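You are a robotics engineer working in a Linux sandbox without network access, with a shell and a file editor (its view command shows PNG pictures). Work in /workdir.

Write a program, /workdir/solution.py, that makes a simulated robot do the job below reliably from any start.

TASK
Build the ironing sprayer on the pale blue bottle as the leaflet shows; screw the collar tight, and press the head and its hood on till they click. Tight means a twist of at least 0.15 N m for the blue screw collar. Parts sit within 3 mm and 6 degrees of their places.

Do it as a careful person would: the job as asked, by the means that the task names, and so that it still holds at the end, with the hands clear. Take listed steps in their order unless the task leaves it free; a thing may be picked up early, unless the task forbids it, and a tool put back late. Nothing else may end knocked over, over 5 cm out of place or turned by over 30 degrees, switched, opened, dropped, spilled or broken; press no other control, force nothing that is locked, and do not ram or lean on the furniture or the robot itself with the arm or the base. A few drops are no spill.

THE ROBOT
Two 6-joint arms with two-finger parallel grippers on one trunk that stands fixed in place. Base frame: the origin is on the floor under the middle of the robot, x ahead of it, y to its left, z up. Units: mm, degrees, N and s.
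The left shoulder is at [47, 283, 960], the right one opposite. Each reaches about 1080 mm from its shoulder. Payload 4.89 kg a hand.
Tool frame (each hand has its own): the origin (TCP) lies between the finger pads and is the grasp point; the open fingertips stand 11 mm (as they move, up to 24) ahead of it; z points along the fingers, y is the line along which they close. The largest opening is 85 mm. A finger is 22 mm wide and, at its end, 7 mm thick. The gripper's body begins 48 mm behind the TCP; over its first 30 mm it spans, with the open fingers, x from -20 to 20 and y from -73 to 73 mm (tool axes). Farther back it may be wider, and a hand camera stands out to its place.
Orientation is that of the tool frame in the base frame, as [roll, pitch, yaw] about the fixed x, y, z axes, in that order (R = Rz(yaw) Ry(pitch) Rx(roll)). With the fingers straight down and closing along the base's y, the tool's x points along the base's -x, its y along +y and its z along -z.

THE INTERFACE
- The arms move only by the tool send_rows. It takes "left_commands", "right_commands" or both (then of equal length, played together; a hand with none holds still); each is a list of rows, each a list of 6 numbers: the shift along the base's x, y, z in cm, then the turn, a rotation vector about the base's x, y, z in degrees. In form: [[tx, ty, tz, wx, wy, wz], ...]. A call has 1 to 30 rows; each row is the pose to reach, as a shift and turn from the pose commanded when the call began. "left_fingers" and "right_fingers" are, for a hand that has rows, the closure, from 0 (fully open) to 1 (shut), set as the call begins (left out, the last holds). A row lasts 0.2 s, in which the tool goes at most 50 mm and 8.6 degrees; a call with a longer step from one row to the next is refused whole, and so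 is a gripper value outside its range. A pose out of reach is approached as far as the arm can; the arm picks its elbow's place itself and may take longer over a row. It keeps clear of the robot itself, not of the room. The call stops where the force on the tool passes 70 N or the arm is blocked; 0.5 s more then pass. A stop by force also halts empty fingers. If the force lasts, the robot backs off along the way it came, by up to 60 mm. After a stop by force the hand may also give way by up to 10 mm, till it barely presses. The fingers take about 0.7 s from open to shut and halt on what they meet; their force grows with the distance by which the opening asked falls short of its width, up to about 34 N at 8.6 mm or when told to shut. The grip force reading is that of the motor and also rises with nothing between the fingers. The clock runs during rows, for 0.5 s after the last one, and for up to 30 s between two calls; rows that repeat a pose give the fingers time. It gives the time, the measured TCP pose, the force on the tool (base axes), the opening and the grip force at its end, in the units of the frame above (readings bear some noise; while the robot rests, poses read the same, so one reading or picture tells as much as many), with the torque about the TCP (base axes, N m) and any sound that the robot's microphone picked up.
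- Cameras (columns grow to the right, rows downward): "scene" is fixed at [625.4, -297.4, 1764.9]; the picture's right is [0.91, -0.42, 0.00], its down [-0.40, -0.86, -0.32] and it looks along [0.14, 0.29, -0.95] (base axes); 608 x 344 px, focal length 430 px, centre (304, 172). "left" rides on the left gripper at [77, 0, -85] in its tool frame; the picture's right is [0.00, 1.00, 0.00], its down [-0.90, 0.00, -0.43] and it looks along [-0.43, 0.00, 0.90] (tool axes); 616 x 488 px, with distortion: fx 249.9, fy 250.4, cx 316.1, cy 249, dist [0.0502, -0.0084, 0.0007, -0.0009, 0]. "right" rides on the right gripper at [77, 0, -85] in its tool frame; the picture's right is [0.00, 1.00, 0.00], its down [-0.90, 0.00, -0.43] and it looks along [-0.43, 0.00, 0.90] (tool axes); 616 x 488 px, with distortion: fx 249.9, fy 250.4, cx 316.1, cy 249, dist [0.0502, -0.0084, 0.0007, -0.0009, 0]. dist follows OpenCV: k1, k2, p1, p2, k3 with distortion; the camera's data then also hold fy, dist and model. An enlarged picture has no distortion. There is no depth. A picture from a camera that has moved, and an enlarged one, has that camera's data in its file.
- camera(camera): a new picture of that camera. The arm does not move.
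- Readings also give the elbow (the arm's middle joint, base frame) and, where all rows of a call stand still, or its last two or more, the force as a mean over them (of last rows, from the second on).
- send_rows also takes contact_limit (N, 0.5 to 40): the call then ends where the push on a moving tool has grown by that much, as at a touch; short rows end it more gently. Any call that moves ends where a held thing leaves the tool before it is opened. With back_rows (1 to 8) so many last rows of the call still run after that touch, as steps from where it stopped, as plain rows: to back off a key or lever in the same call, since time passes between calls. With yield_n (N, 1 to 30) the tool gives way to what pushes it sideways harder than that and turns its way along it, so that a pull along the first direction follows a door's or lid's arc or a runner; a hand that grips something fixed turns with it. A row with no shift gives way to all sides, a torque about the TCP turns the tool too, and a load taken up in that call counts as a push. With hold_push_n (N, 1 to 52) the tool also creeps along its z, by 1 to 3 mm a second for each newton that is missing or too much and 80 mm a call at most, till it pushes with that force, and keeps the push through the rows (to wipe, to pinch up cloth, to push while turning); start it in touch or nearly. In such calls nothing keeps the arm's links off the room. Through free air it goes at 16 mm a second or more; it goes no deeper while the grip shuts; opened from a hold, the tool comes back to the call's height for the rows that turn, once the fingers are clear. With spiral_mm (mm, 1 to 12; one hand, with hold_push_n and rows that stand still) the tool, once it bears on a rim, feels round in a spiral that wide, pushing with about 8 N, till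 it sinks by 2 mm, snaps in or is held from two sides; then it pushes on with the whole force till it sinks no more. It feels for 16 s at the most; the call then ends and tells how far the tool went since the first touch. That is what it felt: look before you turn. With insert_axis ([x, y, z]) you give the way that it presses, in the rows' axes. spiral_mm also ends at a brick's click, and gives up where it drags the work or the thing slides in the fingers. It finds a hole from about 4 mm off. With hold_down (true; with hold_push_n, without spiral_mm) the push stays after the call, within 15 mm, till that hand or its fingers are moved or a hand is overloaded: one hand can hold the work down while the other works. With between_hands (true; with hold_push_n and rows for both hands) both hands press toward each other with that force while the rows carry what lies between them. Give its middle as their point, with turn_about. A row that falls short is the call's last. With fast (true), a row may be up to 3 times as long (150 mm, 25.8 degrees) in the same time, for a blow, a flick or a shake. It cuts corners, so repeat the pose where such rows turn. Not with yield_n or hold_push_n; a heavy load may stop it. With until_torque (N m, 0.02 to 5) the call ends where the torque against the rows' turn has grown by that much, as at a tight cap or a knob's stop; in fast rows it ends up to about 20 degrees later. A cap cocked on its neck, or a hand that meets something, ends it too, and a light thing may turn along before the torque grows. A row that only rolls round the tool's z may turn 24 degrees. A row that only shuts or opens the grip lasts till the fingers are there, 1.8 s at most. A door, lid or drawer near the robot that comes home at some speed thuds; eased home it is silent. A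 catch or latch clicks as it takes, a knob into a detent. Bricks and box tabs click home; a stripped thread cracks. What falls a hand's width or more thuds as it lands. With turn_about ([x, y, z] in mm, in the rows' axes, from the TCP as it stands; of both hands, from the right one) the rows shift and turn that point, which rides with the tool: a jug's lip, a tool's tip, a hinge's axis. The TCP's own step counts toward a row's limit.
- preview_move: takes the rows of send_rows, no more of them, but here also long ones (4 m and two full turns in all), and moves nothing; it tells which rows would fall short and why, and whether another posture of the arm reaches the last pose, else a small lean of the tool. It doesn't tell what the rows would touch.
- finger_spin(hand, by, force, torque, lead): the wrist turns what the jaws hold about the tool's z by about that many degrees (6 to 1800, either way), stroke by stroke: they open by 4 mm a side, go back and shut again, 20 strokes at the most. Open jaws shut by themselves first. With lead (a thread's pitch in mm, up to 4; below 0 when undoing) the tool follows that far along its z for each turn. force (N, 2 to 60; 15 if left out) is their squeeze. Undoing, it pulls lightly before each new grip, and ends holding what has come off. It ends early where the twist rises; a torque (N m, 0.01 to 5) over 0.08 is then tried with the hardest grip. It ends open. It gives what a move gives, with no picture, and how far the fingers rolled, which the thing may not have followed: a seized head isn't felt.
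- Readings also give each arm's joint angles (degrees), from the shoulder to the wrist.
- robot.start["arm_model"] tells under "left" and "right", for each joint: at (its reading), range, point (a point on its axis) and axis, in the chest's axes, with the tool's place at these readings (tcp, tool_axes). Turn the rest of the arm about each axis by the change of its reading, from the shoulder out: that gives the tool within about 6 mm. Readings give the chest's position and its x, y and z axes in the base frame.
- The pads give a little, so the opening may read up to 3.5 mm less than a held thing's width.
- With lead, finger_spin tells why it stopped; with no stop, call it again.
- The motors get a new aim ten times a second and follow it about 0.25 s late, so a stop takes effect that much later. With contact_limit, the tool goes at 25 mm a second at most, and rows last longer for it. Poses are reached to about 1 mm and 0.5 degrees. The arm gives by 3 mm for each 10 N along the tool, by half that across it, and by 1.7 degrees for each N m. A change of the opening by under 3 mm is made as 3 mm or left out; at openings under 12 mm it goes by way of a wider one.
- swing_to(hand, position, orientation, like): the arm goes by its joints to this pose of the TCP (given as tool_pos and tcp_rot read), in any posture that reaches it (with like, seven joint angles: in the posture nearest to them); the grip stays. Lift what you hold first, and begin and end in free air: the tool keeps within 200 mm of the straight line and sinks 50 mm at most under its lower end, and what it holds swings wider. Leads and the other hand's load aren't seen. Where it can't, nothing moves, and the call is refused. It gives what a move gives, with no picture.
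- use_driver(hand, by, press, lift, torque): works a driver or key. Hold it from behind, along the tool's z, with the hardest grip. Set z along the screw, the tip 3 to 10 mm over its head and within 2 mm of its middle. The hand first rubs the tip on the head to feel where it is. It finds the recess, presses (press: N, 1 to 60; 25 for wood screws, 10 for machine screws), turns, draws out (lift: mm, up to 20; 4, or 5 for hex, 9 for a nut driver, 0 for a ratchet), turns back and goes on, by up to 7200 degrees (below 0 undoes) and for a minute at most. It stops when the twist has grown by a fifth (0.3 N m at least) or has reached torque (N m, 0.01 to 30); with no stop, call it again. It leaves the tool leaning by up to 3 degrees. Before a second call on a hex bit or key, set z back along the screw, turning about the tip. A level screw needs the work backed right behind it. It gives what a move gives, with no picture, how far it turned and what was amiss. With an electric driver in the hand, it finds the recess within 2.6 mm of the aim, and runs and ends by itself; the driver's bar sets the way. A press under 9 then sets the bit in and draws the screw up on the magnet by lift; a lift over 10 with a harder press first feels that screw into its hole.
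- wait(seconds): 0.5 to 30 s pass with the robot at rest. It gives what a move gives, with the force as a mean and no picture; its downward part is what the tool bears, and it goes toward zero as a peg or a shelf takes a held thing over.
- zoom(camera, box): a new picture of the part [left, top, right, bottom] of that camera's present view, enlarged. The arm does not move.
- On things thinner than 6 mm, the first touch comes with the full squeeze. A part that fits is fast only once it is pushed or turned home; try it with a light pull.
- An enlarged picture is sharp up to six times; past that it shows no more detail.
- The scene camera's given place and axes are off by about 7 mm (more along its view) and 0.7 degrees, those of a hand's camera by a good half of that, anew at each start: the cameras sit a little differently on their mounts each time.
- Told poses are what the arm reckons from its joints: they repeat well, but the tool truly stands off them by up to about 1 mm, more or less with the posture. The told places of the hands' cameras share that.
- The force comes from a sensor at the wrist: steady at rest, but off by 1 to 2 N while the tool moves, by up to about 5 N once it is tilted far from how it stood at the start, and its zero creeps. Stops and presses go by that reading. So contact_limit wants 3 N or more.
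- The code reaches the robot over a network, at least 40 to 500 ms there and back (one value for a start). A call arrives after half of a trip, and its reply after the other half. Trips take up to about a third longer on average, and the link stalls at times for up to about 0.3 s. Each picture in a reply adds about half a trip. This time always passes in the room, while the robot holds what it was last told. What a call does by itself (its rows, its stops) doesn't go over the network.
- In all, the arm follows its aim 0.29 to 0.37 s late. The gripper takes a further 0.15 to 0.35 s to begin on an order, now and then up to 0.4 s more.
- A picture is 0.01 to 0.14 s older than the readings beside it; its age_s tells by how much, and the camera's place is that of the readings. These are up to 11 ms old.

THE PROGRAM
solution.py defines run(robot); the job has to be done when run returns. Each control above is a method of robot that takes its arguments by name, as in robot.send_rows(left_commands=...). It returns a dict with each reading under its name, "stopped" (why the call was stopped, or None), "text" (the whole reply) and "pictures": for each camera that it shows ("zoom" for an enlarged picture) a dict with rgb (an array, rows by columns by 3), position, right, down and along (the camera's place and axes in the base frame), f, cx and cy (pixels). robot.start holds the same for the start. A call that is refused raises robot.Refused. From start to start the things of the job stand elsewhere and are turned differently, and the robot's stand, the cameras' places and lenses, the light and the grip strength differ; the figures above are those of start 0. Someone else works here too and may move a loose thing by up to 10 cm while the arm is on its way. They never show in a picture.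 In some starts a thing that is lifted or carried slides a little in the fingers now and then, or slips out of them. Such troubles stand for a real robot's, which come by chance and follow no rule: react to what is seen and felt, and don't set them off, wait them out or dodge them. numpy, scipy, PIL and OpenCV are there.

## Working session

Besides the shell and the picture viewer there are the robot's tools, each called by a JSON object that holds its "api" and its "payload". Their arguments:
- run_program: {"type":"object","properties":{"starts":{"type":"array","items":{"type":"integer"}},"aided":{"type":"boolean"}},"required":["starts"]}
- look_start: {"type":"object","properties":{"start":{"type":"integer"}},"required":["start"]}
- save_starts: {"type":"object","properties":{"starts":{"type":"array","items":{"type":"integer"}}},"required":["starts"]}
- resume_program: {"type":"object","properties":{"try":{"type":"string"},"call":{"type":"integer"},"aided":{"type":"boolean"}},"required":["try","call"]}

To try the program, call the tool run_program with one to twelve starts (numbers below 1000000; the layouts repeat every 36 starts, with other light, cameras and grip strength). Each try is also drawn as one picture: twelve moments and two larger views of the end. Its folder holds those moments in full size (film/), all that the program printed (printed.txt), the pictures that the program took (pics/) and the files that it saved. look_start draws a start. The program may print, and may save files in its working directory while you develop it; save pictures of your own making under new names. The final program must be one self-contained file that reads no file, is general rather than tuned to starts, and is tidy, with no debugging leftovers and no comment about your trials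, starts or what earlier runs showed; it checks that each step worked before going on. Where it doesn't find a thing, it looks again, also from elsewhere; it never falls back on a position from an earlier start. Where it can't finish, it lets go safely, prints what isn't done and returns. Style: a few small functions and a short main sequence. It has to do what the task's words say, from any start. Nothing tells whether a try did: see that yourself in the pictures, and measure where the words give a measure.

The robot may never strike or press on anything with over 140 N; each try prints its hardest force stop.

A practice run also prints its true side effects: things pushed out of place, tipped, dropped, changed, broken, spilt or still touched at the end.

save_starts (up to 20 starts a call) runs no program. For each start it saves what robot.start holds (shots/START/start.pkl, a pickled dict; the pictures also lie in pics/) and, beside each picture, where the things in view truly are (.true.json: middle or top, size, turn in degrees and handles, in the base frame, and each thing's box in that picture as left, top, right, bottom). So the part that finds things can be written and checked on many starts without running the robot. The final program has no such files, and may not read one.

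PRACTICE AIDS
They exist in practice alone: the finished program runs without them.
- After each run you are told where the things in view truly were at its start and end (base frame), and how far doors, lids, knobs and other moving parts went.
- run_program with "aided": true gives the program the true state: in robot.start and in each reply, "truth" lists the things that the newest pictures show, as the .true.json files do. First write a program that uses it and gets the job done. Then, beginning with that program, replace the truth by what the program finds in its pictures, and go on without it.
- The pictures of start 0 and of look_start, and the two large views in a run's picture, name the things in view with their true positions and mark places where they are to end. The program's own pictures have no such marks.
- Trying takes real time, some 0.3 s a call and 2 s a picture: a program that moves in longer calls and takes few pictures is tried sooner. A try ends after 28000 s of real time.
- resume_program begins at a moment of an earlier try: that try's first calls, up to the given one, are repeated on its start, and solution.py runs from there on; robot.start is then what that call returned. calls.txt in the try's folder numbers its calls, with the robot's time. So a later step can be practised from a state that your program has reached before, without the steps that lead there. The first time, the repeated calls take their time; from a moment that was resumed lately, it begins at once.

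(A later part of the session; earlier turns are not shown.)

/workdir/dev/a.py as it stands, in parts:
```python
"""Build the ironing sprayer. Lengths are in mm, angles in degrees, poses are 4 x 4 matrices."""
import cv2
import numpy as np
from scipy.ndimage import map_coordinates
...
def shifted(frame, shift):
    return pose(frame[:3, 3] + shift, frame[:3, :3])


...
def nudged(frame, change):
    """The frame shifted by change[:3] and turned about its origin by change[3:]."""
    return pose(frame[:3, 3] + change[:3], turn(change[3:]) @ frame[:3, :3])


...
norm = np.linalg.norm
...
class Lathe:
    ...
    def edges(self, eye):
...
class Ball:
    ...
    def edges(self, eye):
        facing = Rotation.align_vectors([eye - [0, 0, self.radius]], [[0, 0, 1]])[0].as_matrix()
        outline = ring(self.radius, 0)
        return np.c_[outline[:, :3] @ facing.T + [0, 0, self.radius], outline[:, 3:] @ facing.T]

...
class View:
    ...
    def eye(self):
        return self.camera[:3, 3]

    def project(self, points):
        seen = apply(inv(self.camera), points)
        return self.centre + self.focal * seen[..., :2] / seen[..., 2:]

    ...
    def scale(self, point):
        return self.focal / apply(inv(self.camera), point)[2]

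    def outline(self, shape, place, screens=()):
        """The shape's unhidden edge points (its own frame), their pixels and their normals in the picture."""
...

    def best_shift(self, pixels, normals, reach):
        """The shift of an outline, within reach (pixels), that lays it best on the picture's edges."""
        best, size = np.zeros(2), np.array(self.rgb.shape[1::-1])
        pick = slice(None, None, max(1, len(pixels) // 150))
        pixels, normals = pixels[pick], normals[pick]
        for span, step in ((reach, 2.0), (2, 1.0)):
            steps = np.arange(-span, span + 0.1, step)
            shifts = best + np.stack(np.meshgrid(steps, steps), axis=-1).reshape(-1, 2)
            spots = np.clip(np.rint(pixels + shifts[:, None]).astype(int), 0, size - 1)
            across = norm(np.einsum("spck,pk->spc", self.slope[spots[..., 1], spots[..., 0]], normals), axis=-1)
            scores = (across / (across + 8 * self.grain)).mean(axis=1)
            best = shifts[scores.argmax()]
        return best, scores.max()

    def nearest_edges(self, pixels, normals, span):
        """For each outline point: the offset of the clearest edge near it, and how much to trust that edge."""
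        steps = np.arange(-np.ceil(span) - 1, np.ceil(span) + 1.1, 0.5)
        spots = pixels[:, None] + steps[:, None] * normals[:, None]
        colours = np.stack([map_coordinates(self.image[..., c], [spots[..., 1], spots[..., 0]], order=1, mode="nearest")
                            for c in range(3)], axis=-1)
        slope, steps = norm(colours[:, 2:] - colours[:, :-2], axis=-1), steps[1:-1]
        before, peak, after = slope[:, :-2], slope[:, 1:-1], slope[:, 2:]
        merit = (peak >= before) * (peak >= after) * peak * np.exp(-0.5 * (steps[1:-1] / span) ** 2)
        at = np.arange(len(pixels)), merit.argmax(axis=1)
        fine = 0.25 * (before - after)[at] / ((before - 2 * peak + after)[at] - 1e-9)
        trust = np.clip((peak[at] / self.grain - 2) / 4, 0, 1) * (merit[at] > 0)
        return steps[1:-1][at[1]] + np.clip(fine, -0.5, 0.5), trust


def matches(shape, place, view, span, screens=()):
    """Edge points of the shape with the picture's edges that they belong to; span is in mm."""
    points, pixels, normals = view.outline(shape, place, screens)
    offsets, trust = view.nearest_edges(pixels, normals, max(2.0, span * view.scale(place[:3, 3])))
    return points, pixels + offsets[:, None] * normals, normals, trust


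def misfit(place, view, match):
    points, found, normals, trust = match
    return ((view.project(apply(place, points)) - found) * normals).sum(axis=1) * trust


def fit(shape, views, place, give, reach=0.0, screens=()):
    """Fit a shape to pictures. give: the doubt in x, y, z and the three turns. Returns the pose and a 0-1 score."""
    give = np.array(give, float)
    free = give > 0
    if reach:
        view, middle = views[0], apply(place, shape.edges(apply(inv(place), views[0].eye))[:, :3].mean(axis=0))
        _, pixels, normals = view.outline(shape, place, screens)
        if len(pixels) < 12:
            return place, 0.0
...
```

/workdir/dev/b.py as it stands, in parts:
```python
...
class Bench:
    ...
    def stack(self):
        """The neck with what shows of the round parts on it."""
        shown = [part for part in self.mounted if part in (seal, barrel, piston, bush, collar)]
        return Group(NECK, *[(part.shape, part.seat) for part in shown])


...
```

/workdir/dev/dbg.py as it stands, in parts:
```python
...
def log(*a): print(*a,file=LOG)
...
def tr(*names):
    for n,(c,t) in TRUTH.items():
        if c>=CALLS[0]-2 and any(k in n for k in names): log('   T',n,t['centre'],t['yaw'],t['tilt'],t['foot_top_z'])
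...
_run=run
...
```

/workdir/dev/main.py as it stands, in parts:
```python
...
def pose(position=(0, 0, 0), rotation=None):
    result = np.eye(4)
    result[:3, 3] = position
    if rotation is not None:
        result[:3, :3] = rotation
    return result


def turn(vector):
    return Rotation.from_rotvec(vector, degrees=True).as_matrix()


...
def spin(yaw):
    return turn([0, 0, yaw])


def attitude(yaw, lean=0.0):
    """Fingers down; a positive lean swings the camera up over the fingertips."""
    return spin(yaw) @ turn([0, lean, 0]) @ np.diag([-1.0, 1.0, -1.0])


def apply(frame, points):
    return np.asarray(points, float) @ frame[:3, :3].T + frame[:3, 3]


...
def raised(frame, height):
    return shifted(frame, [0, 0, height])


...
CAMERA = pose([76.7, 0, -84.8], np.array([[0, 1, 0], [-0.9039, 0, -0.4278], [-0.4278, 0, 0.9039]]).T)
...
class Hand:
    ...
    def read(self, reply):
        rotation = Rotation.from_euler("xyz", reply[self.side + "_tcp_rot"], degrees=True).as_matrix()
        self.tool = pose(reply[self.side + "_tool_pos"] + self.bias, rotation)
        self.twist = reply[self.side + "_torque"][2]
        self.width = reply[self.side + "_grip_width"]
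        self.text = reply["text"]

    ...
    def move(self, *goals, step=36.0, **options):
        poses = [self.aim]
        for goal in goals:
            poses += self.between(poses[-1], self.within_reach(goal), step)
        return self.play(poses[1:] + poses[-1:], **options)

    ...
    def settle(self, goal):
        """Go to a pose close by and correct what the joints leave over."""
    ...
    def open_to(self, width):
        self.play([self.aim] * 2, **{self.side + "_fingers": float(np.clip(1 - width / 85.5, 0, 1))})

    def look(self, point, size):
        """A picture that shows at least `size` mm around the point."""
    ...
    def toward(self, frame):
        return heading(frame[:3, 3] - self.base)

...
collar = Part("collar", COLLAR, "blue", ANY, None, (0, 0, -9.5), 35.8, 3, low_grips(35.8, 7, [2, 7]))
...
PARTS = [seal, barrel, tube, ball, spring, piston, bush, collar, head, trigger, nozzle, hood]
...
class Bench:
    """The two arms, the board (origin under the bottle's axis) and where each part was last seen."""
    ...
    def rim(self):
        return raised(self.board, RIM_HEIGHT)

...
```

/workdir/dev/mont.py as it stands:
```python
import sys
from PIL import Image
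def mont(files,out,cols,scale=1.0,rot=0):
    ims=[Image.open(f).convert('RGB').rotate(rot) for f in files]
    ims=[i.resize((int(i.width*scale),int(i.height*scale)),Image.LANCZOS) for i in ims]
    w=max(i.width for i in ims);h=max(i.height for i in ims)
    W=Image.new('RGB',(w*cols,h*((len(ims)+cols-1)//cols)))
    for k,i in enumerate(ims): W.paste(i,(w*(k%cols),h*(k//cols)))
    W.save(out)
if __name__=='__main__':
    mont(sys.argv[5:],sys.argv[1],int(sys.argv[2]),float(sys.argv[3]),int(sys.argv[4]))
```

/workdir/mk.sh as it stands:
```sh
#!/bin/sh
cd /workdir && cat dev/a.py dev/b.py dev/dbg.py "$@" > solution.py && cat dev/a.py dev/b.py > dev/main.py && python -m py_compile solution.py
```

```bash
cd /workdir && cut -c1-200 runs/029_start8/log.txt | grep -vE "^  survey|seated|   T " | sed -n '1,200p' | grep -vE "find_axis" | tail -45; awk '$1>=325' runs/029_start8/trace.txt | grep -v settle | cut -c1-190 | tail -22
```

```text
== lower_in ball c127 173s
  grip ball ('left', [0], 150, 'room', 8)
  f014_BALL take c135: [920.29 169.97 778.05] d=[0.27 0.02 0.  ] up=[0. 0.] yaw=90.1 s=0.87
  f016_BALL measure_held c148: [901.83  67.85 904.06] d=[0.14 0.33 0.61] up=[0.04 0.07] yaw=-28.1 s=1.00
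== lower_in spring c156 211s
  grip spring ('right', [5], 174, 'room', 5)
  f019_SPRING take c164: [884.04  24.02 762.35] d=[0.07 1.36 0.  ] up=[0. 0.] yaw=0.1 s=0.92
  f021_SPRING measure_held c179: [903.77  29.75 903.23] d=[-0.26  0.14 -0.09] up=[ 0.79 -0.43] yaw=33.2 s=0.65
== lower_in piston c187 265s
  grip piston ('left', [0], 156, 'room', 8)
  f024_PISTON take c195: [866.03 125.93 762.35] d=[0.3  0.86 0.  ] up=[0. 0.] yaw=0.1 s=0.75
  f026_PISTON measure_held c208: [900.74  67.11 903.13] d=[-0.27 -0.82  0.18] up=[0.31 0.07] yaw=-27.8 s=0.62
  [213 send_rows t=386.7] stopped in row 8 (left hand): contact
== lower_in bush c217 316s
  grip bush ('right', [0], -150, 'room', 8)
  f028_BUSH take c225: [815.2  -59.74 770.35] d=[-0.21  0.49  0.  ] up=[0. 0.] yaw=90.1 s=0.85
  f030_BUSH measure_held c239: [904.05  30.25 933.16] d=[-0.05  0.18 -0.78] up=[-1.21 -2.51] yaw=33.2 s=0.87
== lower_in collar c248 373s
  grip collar ('right', [0], 102, 'room', 8)
  f032_COLLAR take c255: [ 846.18 -144.03  762.35] d=[-0.93  0.94  0.  ] up=[0. 0.] yaw=0.1 s=0.85
  f034_COLLAR measure_held c271: [905.73  30.19 933.37] d=[ 1.88  0.54 -0.64] up=[1.04 0.38] yaw=33.6 s=0.91
== screw_collar c280 438s
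  f036_COLLAR screw_collar c285: [935.52  49.87 885.65] d=[ 0.3  -0.11 -1.19] up=[1.08 1.37] yaw=0.1 s=0.74
  f037_COLLAR screw_collar c302: [935.35  50.03 883.58] d=[0.12 0.05 0.18] up=[-0.19 -0.76] yaw=0.1 s=0.80
  f038_COLLAR screw_collar c319: [935.42  50.01 881.37] d=[0.2  0.03 0.04] up=[-0.19 -0.81] yaw=0.1 s=0.85
  f039_COLLAR screw_collar c338: [935.39  50.09 879.19] d=[0.16 0.11 0.07] up=[-0.09 -0.94] yaw=0.1 s=0.87
  f040_COLLAR screw_collar c354: [935.36  50.05 876.95] d=[ 0.13  0.08 -0.4 ] up=[-0.19 -0.92] yaw=0.1 s=0.87
  f041_COLLAR screw_collar c372: [935.4   50.07 876.94] d=[ 0.18  0.09 -0.4 ] up=[-0.3 -1. ] yaw=0.1 s=0.86
  f042_COLLAR screw_collar c381: [933.97  50.52 873.63] d=[-1.25  0.54 -3.72] up=[ 0.15 -0.53] yaw=0.1 s=0.36
!! screw_collar c381: the collar is stuck before it is down
Traceback (most recent call last):
  File "solution.py", line 1181, in run
    try: _run(Spy(robot))
         ~~~~^^^^^^^^^^^^
  File "solution.py", line 1109, in run
    screw_collar(bench)
    ~~~~~~~~~~~~^^^^^^^
  File "solution.py", line 1160, in g
    try: r=f(*a,**k)
           ~^^^^^^^^
  File "solution.py", line 952, in screw_collar
    raise Trouble("the collar is stuck before it is down")
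<run_path>.Trouble: the collar is stuck before it is down

end c381 810s
342 open_to<screw_collar left n=2 [935.9, 49.5, 907.7] [179.8, 34.7, -157.9] F=[2.8, 0.2, 1.3] T=[-0.1, 0.44, 0.1] w=35.7 g=25.1
343 move<screw_collar left n=13 [935.0, 49.7, 906.9] [-179.9, 34.9, 112.2] F=[0.0, -0.7, 2.6] T=[0.14, 0.03, 0.03] w=35.7 g=25.8
344 open_to<screw_collar left n=2 [934.9, 49.7, 906.9] [-179.9, 34.9, 112.2] F=[-0.3, -0.4, 2.0] T=[0.15, 0.04, 0.02] w=45.6 g=0.1
346 open_to<screw_collar left n=2 [934.8, 49.7, 907.1] [179.8, 35.1, -157.9] F=[2.5, -0.1, 2.1] T=[-0.08, 0.43, 0.09] w=35.7 g=25.9
347 move<screw_collar left n=14 [934.7, 49.9, 906.4] [179.7, 35.1, 111.8] F=[1.6, 0.0, 1.3] T=[0.08, 0.03, -0.05] w=35.7 g=25.3
348 open_to<screw_collar left n=2 [934.8, 49.9, 906.4] [-179.9, 34.8, 112.1] F=[-0.1, -0.1, 1.6] T=[0.09, 0.04, -0.01] w=45.6 g=0.1
351 open_to<screw_collar left n=2 [935.1, 50.0, 906.0] [-180.0, 35.1, -158.0] F=[2.5, 0.2, 1.1] T=[-0.1, 0.38, 0.07] w=35.7 g=25.3
352 move<screw_collar left n=14 [935.1, 49.8, 905.4] [179.9, 34.9, 112.2] F=[0.5, 0.0, 2.3] T=[0.17, 0.03, 0.01] w=35.7 g=25.7
353 open_to<screw_collar left n=2 [935.1, 49.8, 905.3] [-180.0, 34.9, 112.2] F=[-0.1, 0.0, 2.0] T=[0.11, 0.07, -0.02] w=45.6 g=0.0
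357 open_to<screw_collar left n=2 [935.5, 49.8, 905.3] [-180.0, 35.1, -157.6] F=[2.8, 0.9, 1.5] T=[-0.17, 0.42, 0.04] w=35.7 g=25.6
358 move<screw_collar left n=14 [934.8, 49.8, 905.5] [-179.5, 35.2, 112.4] F=[-0.1, -1.5, 2.3] T=[-0.05, 0.2, 0.07] w=35.1 g=19.7
359 open_to<screw_collar left n=2 [934.8, 49.7, 905.6] [-179.9, 34.9, 112.2] F=[-0.5, 0.4, 2.0] T=[0.06, 0.01, 0.0] w=45.9 g=0.1
363 open_to<screw_collar left n=2 [934.8, 49.6, 906.0] [179.8, 35.1, -158.0] F=[2.1, 0.2, 0.7] T=[-0.1, 0.29, 0.05] w=35.1 g=25.5
364 move<screw_collar left n=13 [934.3, 49.5, 906.5] [-179.8, 35.2, 112.1] F=[0.9, -2.1, 3.4] T=[0.06, 0.19, -0.07] w=35.1 g=20.0
365 open_to<screw_collar left n=2 [934.5, 49.9, 905.6] [-179.8, 35.2, 112.1] F=[0.5, 0.1, 2.3] T=[0.12, 0.14, -0.07] w=45.9 g=0.0
369 open_to<screw_collar left n=2 [934.9, 49.4, 905.5] [-179.9, 35.0, -157.8] F=[3.2, 0.7, 2.0] T=[-0.17, 0.52, 0.05] w=35.1 g=25.4
370 move<screw_collar left n=13 [934.5, 49.5, 905.6] [-179.9, 35.1, 112.3] F=[-0.7, -0.6, 1.2] T=[-0.12, 0.03, 0.12] w=35.1 g=29.3
371 open_to<screw_collar left n=2 [934.5, 49.5, 905.6] [-179.9, 35.1, 112.3] F=[-0.2, 0.4, 1.5] T=[0.01, 0.04, -0.01] w=46.5 g=0.2
376 open_to<screw_collar left n=2 [935.1, 49.8, 905.9] [179.9, 35.1, -157.8] F=[2.3, 0.0, 1.1] T=[-0.08, 0.35, 0.08] w=35.7 g=25.4
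377 move<screw_collar left n=14 [935.2, 47.3, 907.8] [-179.9, 35.3, 112.5] F=[1.1, -5.7, 5.9] T=[-0.01, 0.12, 0.22] w=33.6 g=16.9
378 open_to<screw_collar left n=2 [935.1, 47.0, 907.8] [-179.9, 35.3, 112.6] F=[0.0, 0.2, 2.2] T=[0.09, 0.08, -0.03] w=46.5 g=0.1
379 move<screw_collar left n=5 [935.0, 49.6, 950.8] [-179.9, 35.3, 112.1] F=[-1.2, 0.0, 1.1] T=[0.04, -0.1, 0.04] w=46.5 g=0.0
```

```bash
cd /workdir && python dev/mont.py pics/m0.png 2 0.78 0 runs/029_start0/f0{51,52,53,58,59,60}_*.jpg
```

```text
(no output)
```

View /workdir/pics/m0.png

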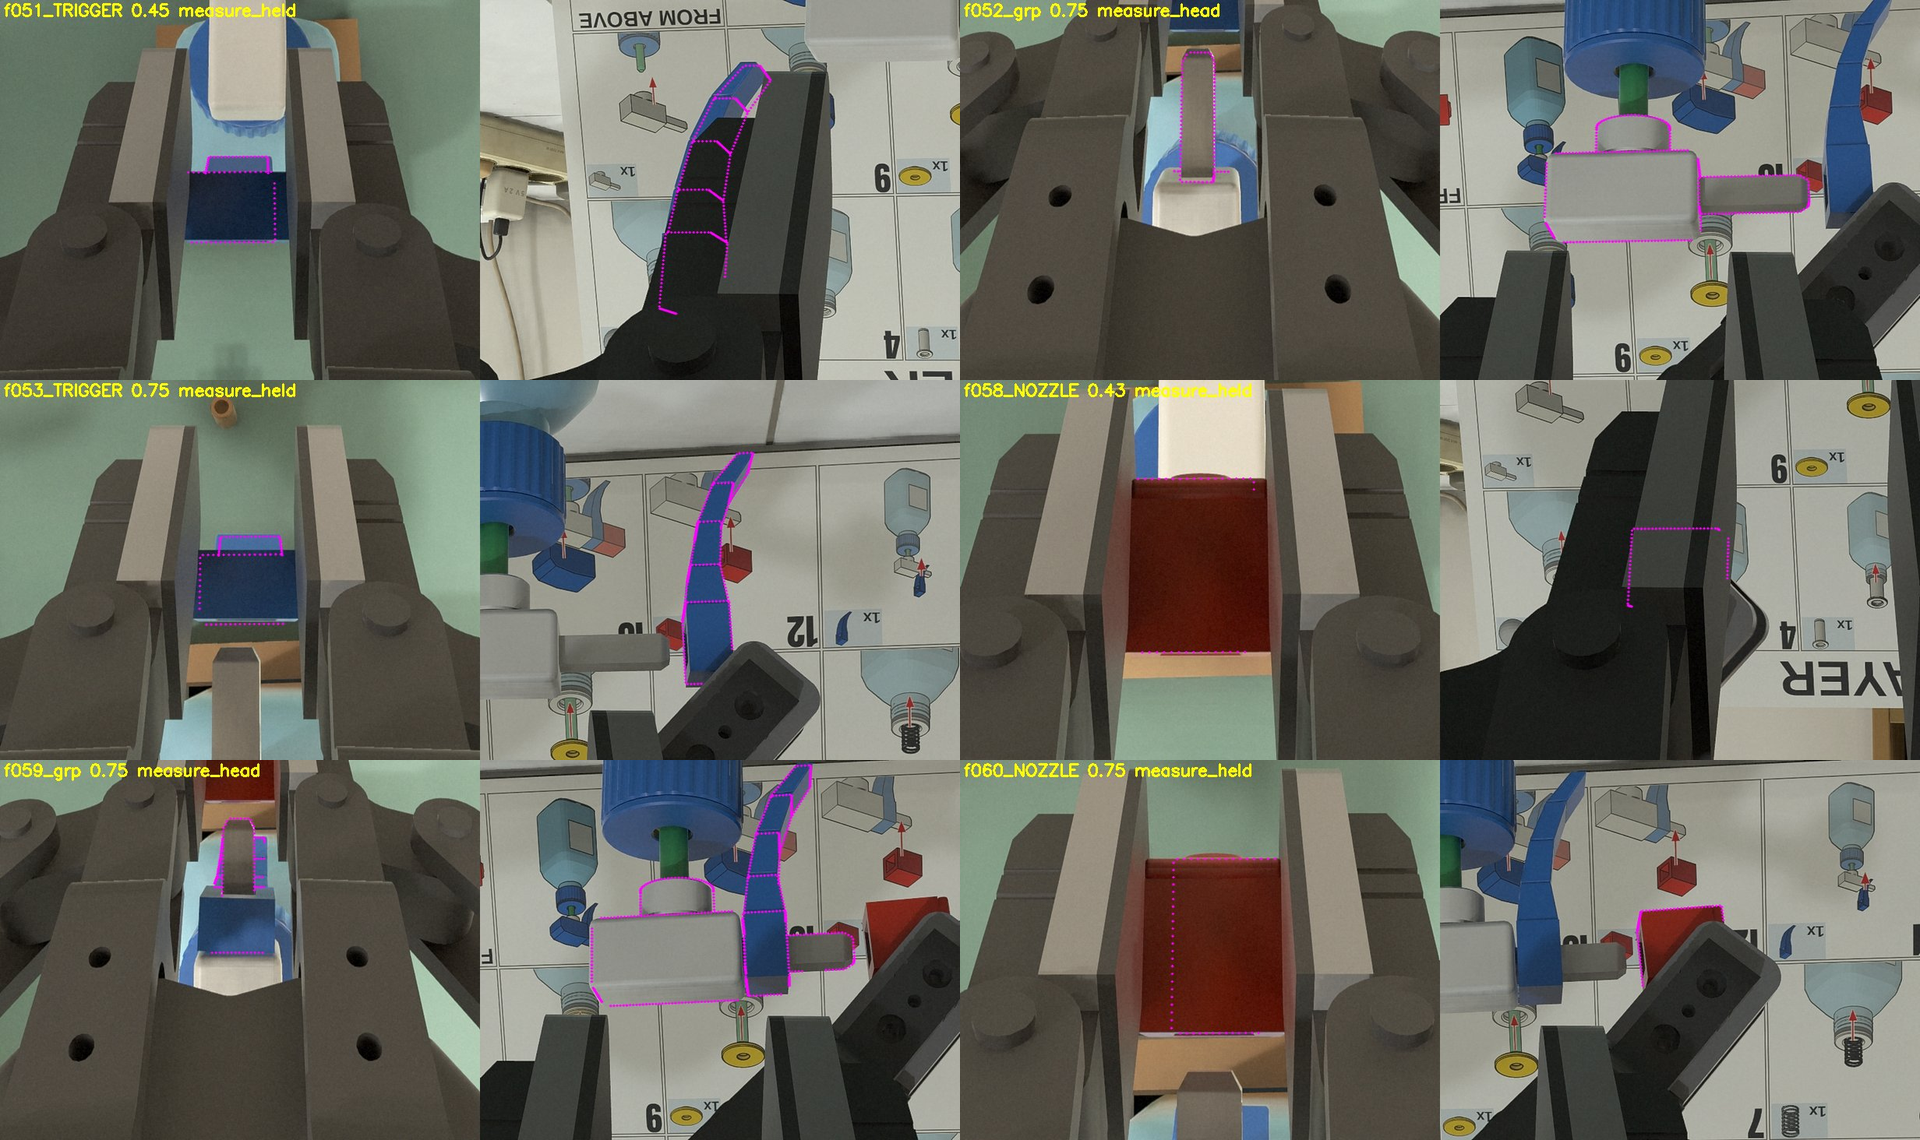

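```bash
cd /workdir && awk '$1>=378 && $1<=401' runs/029_start0/trace.txt | grep -v settle | cut -c1-190; ls runs/029_start8/film; python dev/mont.py pics/m0.png 2 0.78 0 runs/029_start8/f04{1,2}_*.jpg; sed -n 1,12p runs/029_start8/calls.txt | cut -c1-200
```

```text
379 open_to<screw_collar right n=2 [834.8, -0.2, 907.0] [179.9, 35.3, -106.6] F=[-0.6, 1.2, 1.8] T=[-0.29, 0.01, -0.1] w=35.7 g=19.6
380 move<screw_collar right n=13 [834.9, -0.5, 906.0] [-180.0, 35.0, 163.6] F=[0.5, -0.9, 1.8] T=[0.08, 0.26, 0.02] w=35.7 g=20.0
381 open_to<screw_collar right n=2 [834.9, -0.6, 906.1] [-180.0, 35.0, 163.5] F=[0.2, -0.7, 1.9] T=[0.12, 0.26, -0.02] w=45.5 g=0.1
385 open_to<screw_collar right n=2 [834.5, 0.3, 906.1] [-179.6, 34.6, -106.6] F=[-0.5, 1.0, 2.3] T=[-0.3, 0.02, -0.07] w=35.1 g=19.6
386 move<screw_collar right n=13 [834.8, -0.5, 905.5] [-179.6, 34.9, 163.9] F=[0.1, -0.9, 1.5] T=[0.0, 0.32, -0.02] w=35.1 g=19.8
387 open_to<screw_collar right n=2 [834.8, -0.6, 905.6] [179.8, 35.0, 163.6] F=[0.5, -0.5, 1.6] T=[0.11, 0.26, -0.02] w=45.5 g=0.2
391 open_to<screw_collar right n=2 [835.0, 0.7, 906.0] [179.8, 35.3, -106.7] F=[-0.7, 1.4, 2.1] T=[-0.34, -0.02, -0.11] w=35.1 g=19.5
392 move<screw_collar right n=14 [835.1, -0.5, 905.2] [-179.8, 35.1, 163.6] F=[1.2, -1.3, 1.6] T=[-0.04, 0.24, -0.02] w=35.1 g=19.4
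393 open_to<screw_collar right n=2 [834.9, -0.2, 905.1] [-179.8, 35.1, 163.6] F=[0.5, -0.5, 1.7] T=[0.12, 0.27, -0.03] w=46.4 g=0.1
398 open_to<screw_collar right n=2 [835.2, -0.3, 905.3] [179.7, 35.1, -107.2] F=[-0.9, 1.6, 2.2] T=[-0.35, -0.03, -0.09] w=35.1 g=20.0
399 move<screw_collar right n=13 [835.1, 0.0, 905.5] [-179.9, 35.4, 164.1] F=[1.2, -2.1, 1.4] T=[0.07, 0.25, 0.32] w=34.8 g=18.2
400 open_to<screw_collar right n=2 [835.1, 0.0, 905.5] [-179.9, 34.9, 163.5] F=[0.3, -0.7, 1.1] T=[0.13, 0.18, 0.02] w=46.1 g=0.0
401 move<screw_collar right n=5 [835.0, -0.0, 949.7] [-179.9, 34.9, 163.5] F=[0.7, -0.8, 1.3] T=[0.14, 0.27, -0.01] w=46.1 g=0.1
00_0s.png
01_31s.png
02_71s.png
03_97s.png
04_123s.png
05_174s.png
06_217s.png
07_305s.png
08_387s.png
09_483s.png
10_667s.png
11_710s.png
1 1.9 s send_rows
2 2.0 s zoom
3 4.4 s send_rows
4 4.5 s zoom
5 7.9 s send_rows
6 11.1 s send_rows
7 11.1 s zoom
8 13.5 s send_rows
9 13.6 s zoom
10 16.0 s send_rows
11 16.1 s zoom
12 20.1 s send_rows
```

View /workdir/runs/029_start8/film.png

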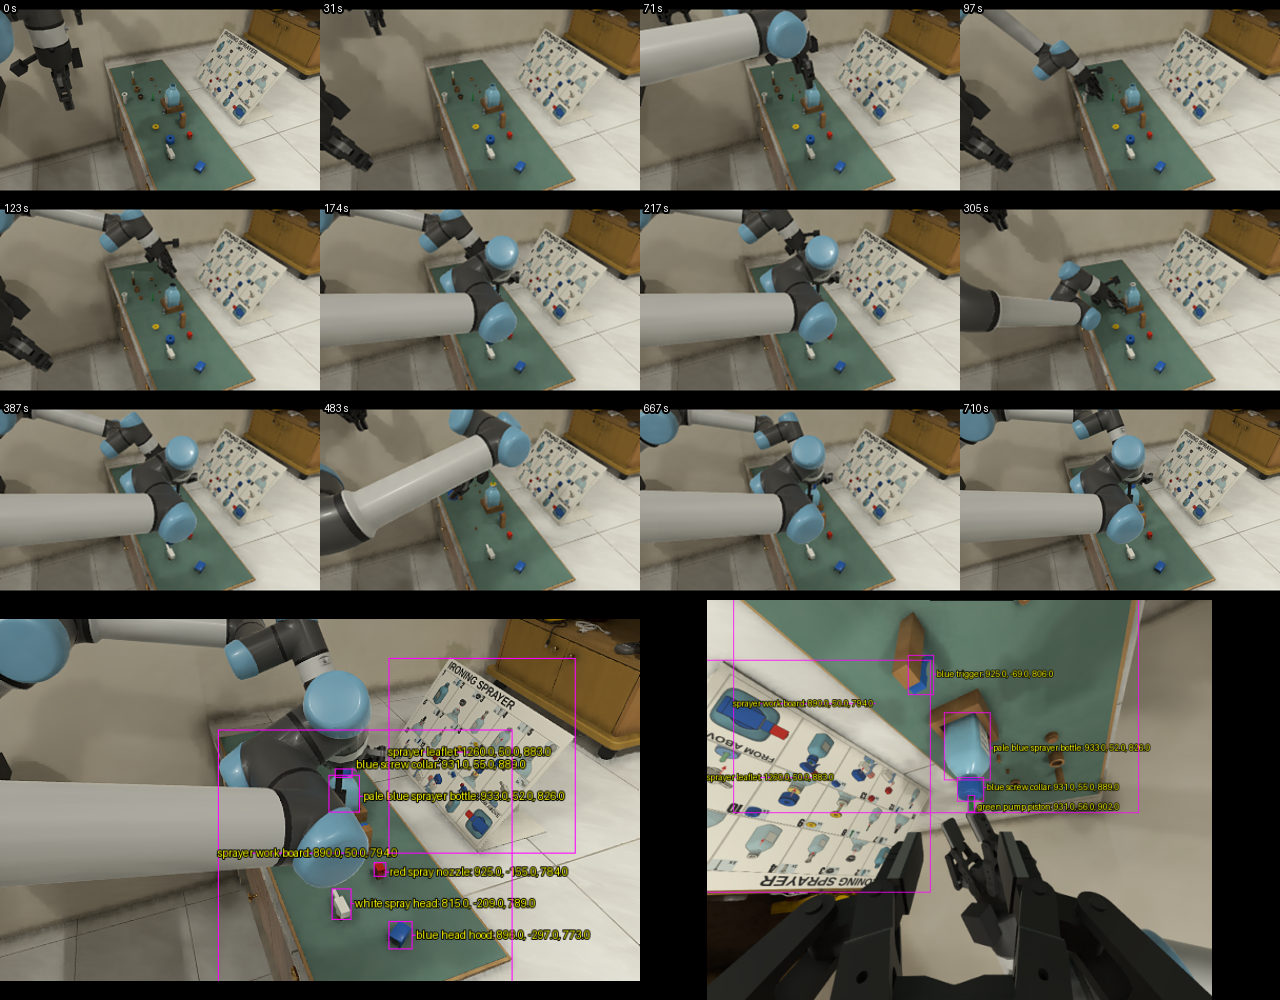

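```bash
cd /workdir && python dev/mont.py pics/m0.png 3 0.9 180 runs/029_start8/f0{39,40,41}_*.jpg runs/029_start0/f04{2,3}_*.jpg
```

```text
(no output)
```

View /workdir/pics/m0.png

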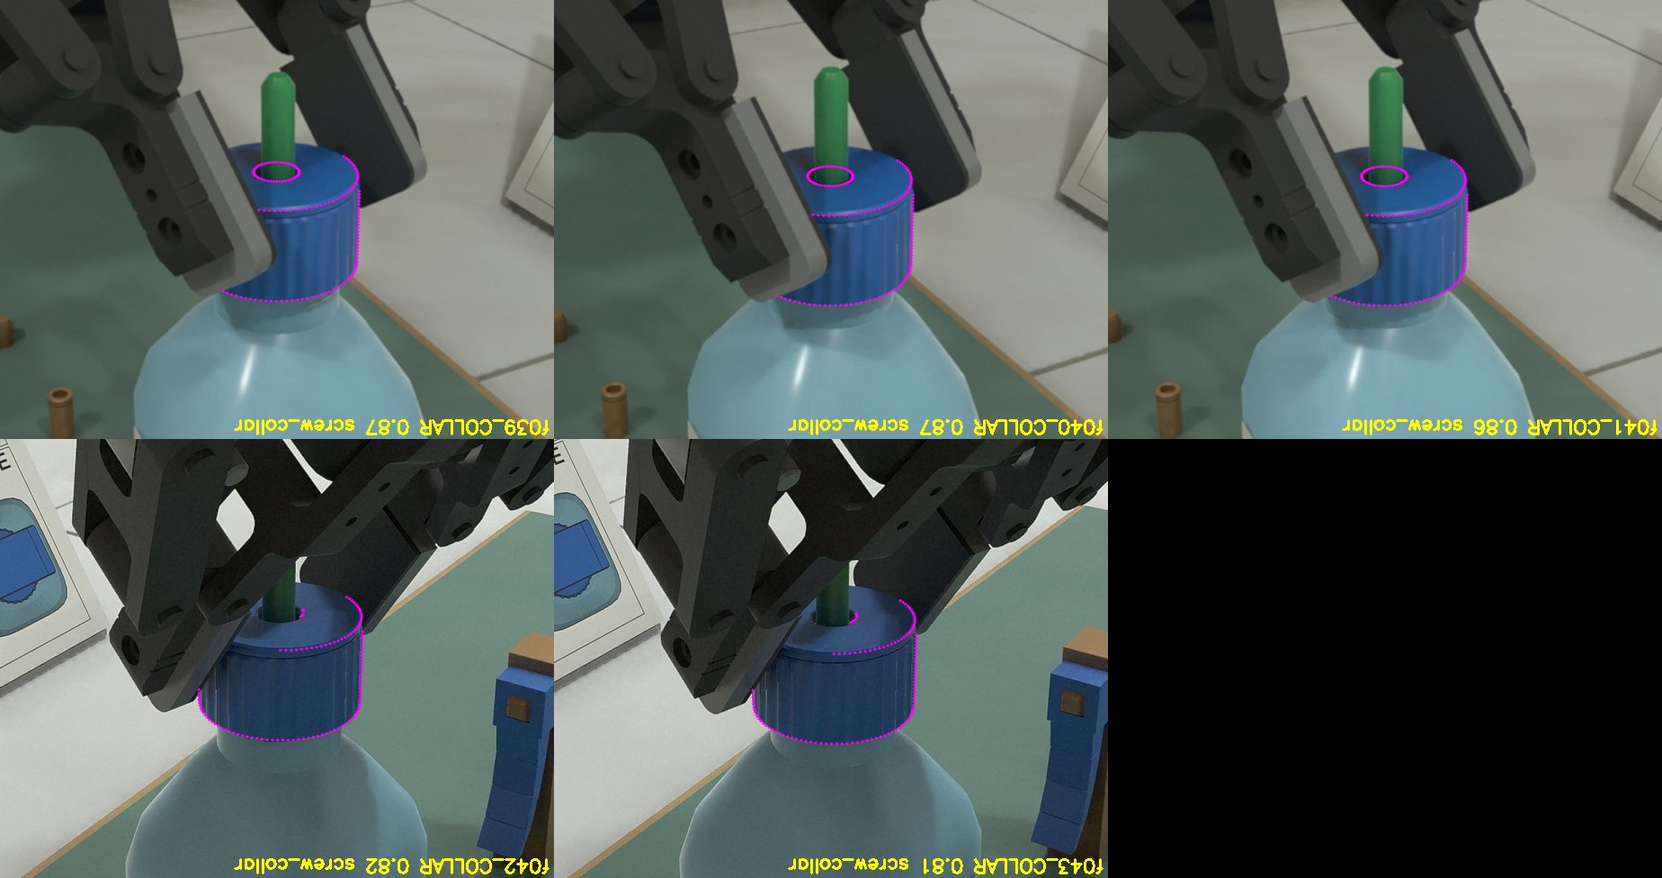

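```bash
cd /workdir && head -2 runs/029_start8/log.txt && cat >> dev/dbg.py <<'E'
def dump_state(b):
    st=dict(board=b.board.tolist(),mounted=[p.name for p in b.mounted],places={p.name:q.tolist() for p,q in b.places.items()},hands=[dict(mount=h.mount.tolist(),bias=h.bias.tolist(),elbow=float(min(h.elbow_room,9999)),hue=np.asarray(getattr(h,'mat_colour',0)).tolist()) for h in b.hands])
    open(f'state{CALLS[0]+OFFSET[0]:04d}.txt','w').write(repr(st))
OFFSET=[0]
def restore(robot,st):
    b=Bench(robot); by={p.name:p for p in PARTS}
    b.board=np.array(st['board']); b.mounted=[by[n] for n in st['mounted']]; b.places={by[n]:np.array(q) for n,q in st['places'].items()}
    for h,d in zip(b.hands,st['hands']):
        h.mount=np.array(d['mount']); h.bias=np.array(d['bias']); h.elbow_room=d['elbow']; h.mat_colour=np.array(d['hue']); h.read(robot.start); h.aim=h.tool
    return b
def dumping(name):
    f=globals()[name]
    def g(b,*a,**k):
        dump_state(b); return f(b,*a,**k)
    globals()[name]=g
for n in ('lower_in','screw_collar','press_head','slide_on','press_hood','square_up'): dumping(n)
E
python - <<'E'
import sys,re; sys.path.insert(0,'/workdir/dev')
from main import *
for s,mounted in ((8,8),(0,9)):
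    L=open(f'/workdir/runs/029_start{s}/log.txt').read().split('\n')[:2]
    v=[[np.array(x.split(),float) for x in re.findall(r'\[([^\]]*)\]',l)] for l in L]
    board=pose(v[0][0]-[0,0,124.5]); 
    st=dict(board=board.tolist(),mounted=[p.name for p in PARTS[:mounted]],places={p.name:(raised(board,124.5)@p.seat@pose(rotation=spin(88.5))).tolist() for p in PARTS[:mounted]},hands=[dict(mount=(CAMERA@pose(x[1],turn(x[2]))).tolist(),bias=(v[0][0]-x[0]).tolist(),elbow=e,hue=0) for x,e in zip(v,(float(board[1,3]+490),9999))])
    open(f'/workdir/runs/029_start{s}/state{ {8:280,0:434}[s]:04d}.txt','w').write(repr(st))
E
cat > res.sh <<'E'
#!/bin/sh
# res.sh run call extra.py : solution that resumes with the state saved last before that call
cd /workdir
f=$(ls runs/$1/state*.txt | awk -v c=$2 '{n=substr($0,length($0)-7,4)+0; if(n<=c) l=$0} END{print l}')
{ echo; echo "STATE=$(cat $f)"; echo "OFFSET[0]=$2"; echo "def _run(robot): go_on(restore(robot,STATE))"; cat $3; } > /tmp/extra.py
./mk.sh /tmp/extra.py && echo $f
E
chmod +x res.sh
cat > /tmp/x.py <<'E'
def go_on(b):
    h=b.left; toward=h.toward(b.rim)
    at=lambda yaw: pose(apply(b.rim,[0,0,-9.3+28.5]),attitude(toward+yaw,-35))
    h.settle(at(45)); t0=h.twist
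    h.open_to(collar.width-8); out=[round(t0,2),round(h.twist,2),h.width]
    for y in range(41,-46,-4):
        h.move(at(y)); out.append(round(h.twist,2))
    h.open_to(46); out.append(round(h.twist,2)); print(out)
    h.look(b.rim[:3,3],200); tr('bottle','collar')
E
./res.sh 029_start8 353 /tmp/x.py
```

```text
  cal left [935.22  49.98 886.85] [ 2.51 -4.96  0.97] [-0.23 -0.42  0.2 ]
  cal right [934.81  49.76 886.81] [ 3.   -0.83  5.49] [-0.21  0.28  0.22]
runs/029_start8/state0280.txt
```

{"api": "resume_program", "payload": {"try": "029_start8", "call": 353, "aided": true}}

```text
start 8: the program ran to its end; ended at 694 s after 28 calls; force stops 0; side effects: none; picture: runs/030_start8/film.png
truly, at the start (base frame, mm): black neck seal middle [815.0, 160.0, 774.0], turned -90.0 degrees; white pump barrel middle [737.0, 156.0, 788.0], turned 72.0 degrees; long dip tube middle [815.0, 290.0, 802.0], turned -90.0 degrees; steel return spring middle [884.0, 24.0, 774.0], turned -95.0 degrees; green pump piston middle [866.0, 126.0, 785.0], turned -57.0 degrees; yellow guide bush middle [815.0, -60.0, 774.0], turned -90.0 degrees; blue trigger middle [925.0, -69.0, 806.0], turned -90.0 degrees; red spray nozzle middle [925.0, -155.0, 784.0], turned -90.0 degrees; blue screw collar middle [846.0, -144.0, 773.0], turned 103.0 degrees; white spray head middle [815.0, -209.0, 789.0], turned -90.0 degrees; blue head hood middle [896.0, -297.0, 773.0], turned 32.0 degrees
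truly, at the end (base frame, mm): black neck seal middle [930.0, 56.0, 888.0], turned -92.0 degrees; white pump barrel middle [931.0, 55.0, 870.0], turned 69.0 degrees; long dip tube middle [933.0, 52.0, 816.0], turned -115.0 degrees; steel return spring middle [931.0, 55.0, 868.0], turned -59.0 degrees; green pump piston middle [929.0, 57.0, 903.0], turned -62.0 degrees; yellow guide bush middle [930.0, 57.0, 895.0], turned -92.0 degrees; blue trigger middle [925.0, -69.0, 806.0], turned -90.0 degrees; red spray nozzle middle [925.0, -155.0, 784.0], turned -90.0 degrees; blue screw collar middle [929.0, 56.0, 890.0], turned -149.0 degrees; white spray head middle [815.0, -209.0, 789.0], turned -90.0 degrees; blue head hood middle [896.0, -297.0, 773.0], turned 32.0 degrees; pale blue sprayer bottle middle [932.0, 53.0, 827.0], turned -90.0 degrees; sprayer work board middle [890.0, 50.0, 794.0], turned -90.0 degrees; sprayer leaflet middle [1260.0, 50.0, 883.0], turned -90.0 degrees
truly, parts that move: top left built-in cupboard drawer slides from 0 (shut) to 353 (open) mm: 0 at the start, 0 to 0 on the way, 0 at the end; left built-in cupboard door turns from 0 (shut) to 108 (open) degrees: 0 at the start, 0 to 0 on the way, 0 at the end
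[0.06, 0.01, 35.7, 0.15, 0.16, 0.19, 0.33, 0.3, 0.14, 0.11, 0.31, 0.35, 0.46, 0.41, 0.44, 0.37, 0.07, 0.14, 0.29, 0.27, -0.08, -0.03, 0.04, 0.03, 0.05, 0.0]
```

```bash
cd /workdir && cp dev/a.py dev/a_v1.py && cp dev/b.py dev/b_v1.py && python - <<'E'
s=open('dev/a.py').read()
a=s.index('    def best_shift(self'); b=s.index('    def nearest_edges(')
s=s[:a]+'''    def support(self, pixels, normals, shifts):
        """For each shift of an outline: how much of it then lies on edges of the picture."""
        codes, back = np.unique(np.rint(shifts / 2) @ [1, 1j], return_inverse=True)
        every = len(pixels) // 150 + 1
        spots = np.rint(pixels[::every] + 2 * np.c_[codes.real, codes.imag][:, None]).astype(int)
        spots = np.clip(spots, 0, np.array(self.rgb.shape[1::-1]) - 1)
        across = norm(np.einsum("spck,pk->spc", self.slope[spots[..., 1], spots[..., 0]], normals[::every]), axis=-1)
        return every * (across / (across + 8 * self.grain)).sum(axis=1)[back]

'''+s[b:]
a=s.index('def fit(shape')
s=s[:a]+'''def best_shift(shape, views, place, ranges, screens):
    """The shift, within the columns of `ranges` either way, that lays the shape best on the pictures' edges."""
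    step = 2.5 / max(view.scale(place[:3, 3]) for view in views)
    counts = np.minimum(norm(ranges, axis=0) // step, 40)
    grid = np.stack(np.meshgrid(*[np.arange(-n, n + 1) / max(n, 1) for n in counts]), axis=-1).reshape(-1, 3)
    shifts, support = grid @ ranges.T, np.zeros(len(grid))
    for view in views:
        points, pixels, normals = view.outline(shape, place, screens)
        if len(points):
            middle = apply(place, points.mean(axis=0))
            support += view.support(pixels, normals, view.project(middle + shifts) - view.project(middle))
    return shifts[np.argmax((support + 1) * (1 - 0.05 * norm(grid, axis=1) ** 2))]


def fit(shape, views, place, give, reach=0.0, screens=(), axes=np.eye(3)):
    """Fit a shape to pictures. give: the doubt along and about the axes. Returns the pose and a score from 0 to 1."""
    basis = np.kron(np.eye(2), axes) * give
    if reach:
        place = shifted(place, best_shift(shape, views, place, basis[:3, :3] * reach / max(give[:3]), screens))
    basis = basis[:, np.flatnonzero(give)]
    values = np.zeros(basis.shape[1])
    for span in (0.9, 0.5, 0.3, 0.2):
        found = [matches(shape, nudged(place, basis @ values), view, span, screens) for view in views]

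        def residuals(v):
            errors = np.concatenate([misfit(nudged(place, basis @ v), view, match) for view, match in zip(views, found)])
            return np.r_[errors / (1 + (errors / (5 * span)) ** 2) ** 0.4, 3 * v]

        values = least_squares(residuals, values, method="lm", max_nfev=60).x
    place = nudged(place, basis @ values)
    good = np.concatenate([match[3] * (abs(misfit(place, view, match)) < max(1.2, 0.25 * view.scale(place[:3, 3])))
                           for view, match in zip(views, found)])
    return place, float(good.sum() / max(len(good), 20))


'''
s=s.replace('import cv2\nimport numpy','from collections import namedtuple\n\nimport cv2\nimport numpy')
open('dev/a.py','w').write(s)
E
ls runs/029_start0/pics | sed -n '1,3p;$p'; python dev/mont.py pics/m0.png 3 1 0 runs/029_start0/f0{56,62,66,72,49}_*.jpg; ls runs/0{19,2[0-6]}_start5/*.jpg | grep -iE "nozz|trig" | head -30
```

```text
000_left.json
000_left.png
000_right.json
696_zoom.png
runs/019_start5/fit003_TRIGGER_0.jpg
runs/019_start5/fit005_TRIGGER_0.jpg
runs/019_start5/fit005_TRIGGER_1.jpg
runs/019_start5/fit007_TRIGGER_0.jpg
runs/019_start5/fit007_TRIGGER_1.jpg
runs/019_start5/strigger54.jpg
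runs/019_start5/strigger57.jpg
runs/019_start5/strigger60.jpg
runs/019_start5/strigger63.jpg
runs/019_start5/strigger66.jpg
runs/019_start5/strigger69.jpg
runs/019_start5/strigger72.jpg
runs/019_start5/strigger75.jpg
runs/019_start5/strigger78.jpg
runs/019_start5/strigger79.jpg
runs/019_start5/strigger81.jpg
runs/019_start5/strigger83.jpg
runs/019_start5/strigger85.jpg
runs/020_start5/fit001_NOZZLE_0.jpg
runs/020_start5/fit002_NOZZLE_0.jpg
runs/020_start5/fit004_NOZZLE_0.jpg
runs/020_start5/fit004_NOZZLE_1.jpg
runs/020_start5/fit006_NOZZLE_0.jpg
runs/020_start5/fit006_NOZZLE_1.jpg
runs/020_start5/snozzle59.jpg
runs/020_start5/snozzle62.jpg
runs/020_start5/snozzle65.jpg
runs/020_start5/snozzle68.jpg
runs/020_start5/snozzle71.jpg
runs/020_start5/snozzle73.jpg
```

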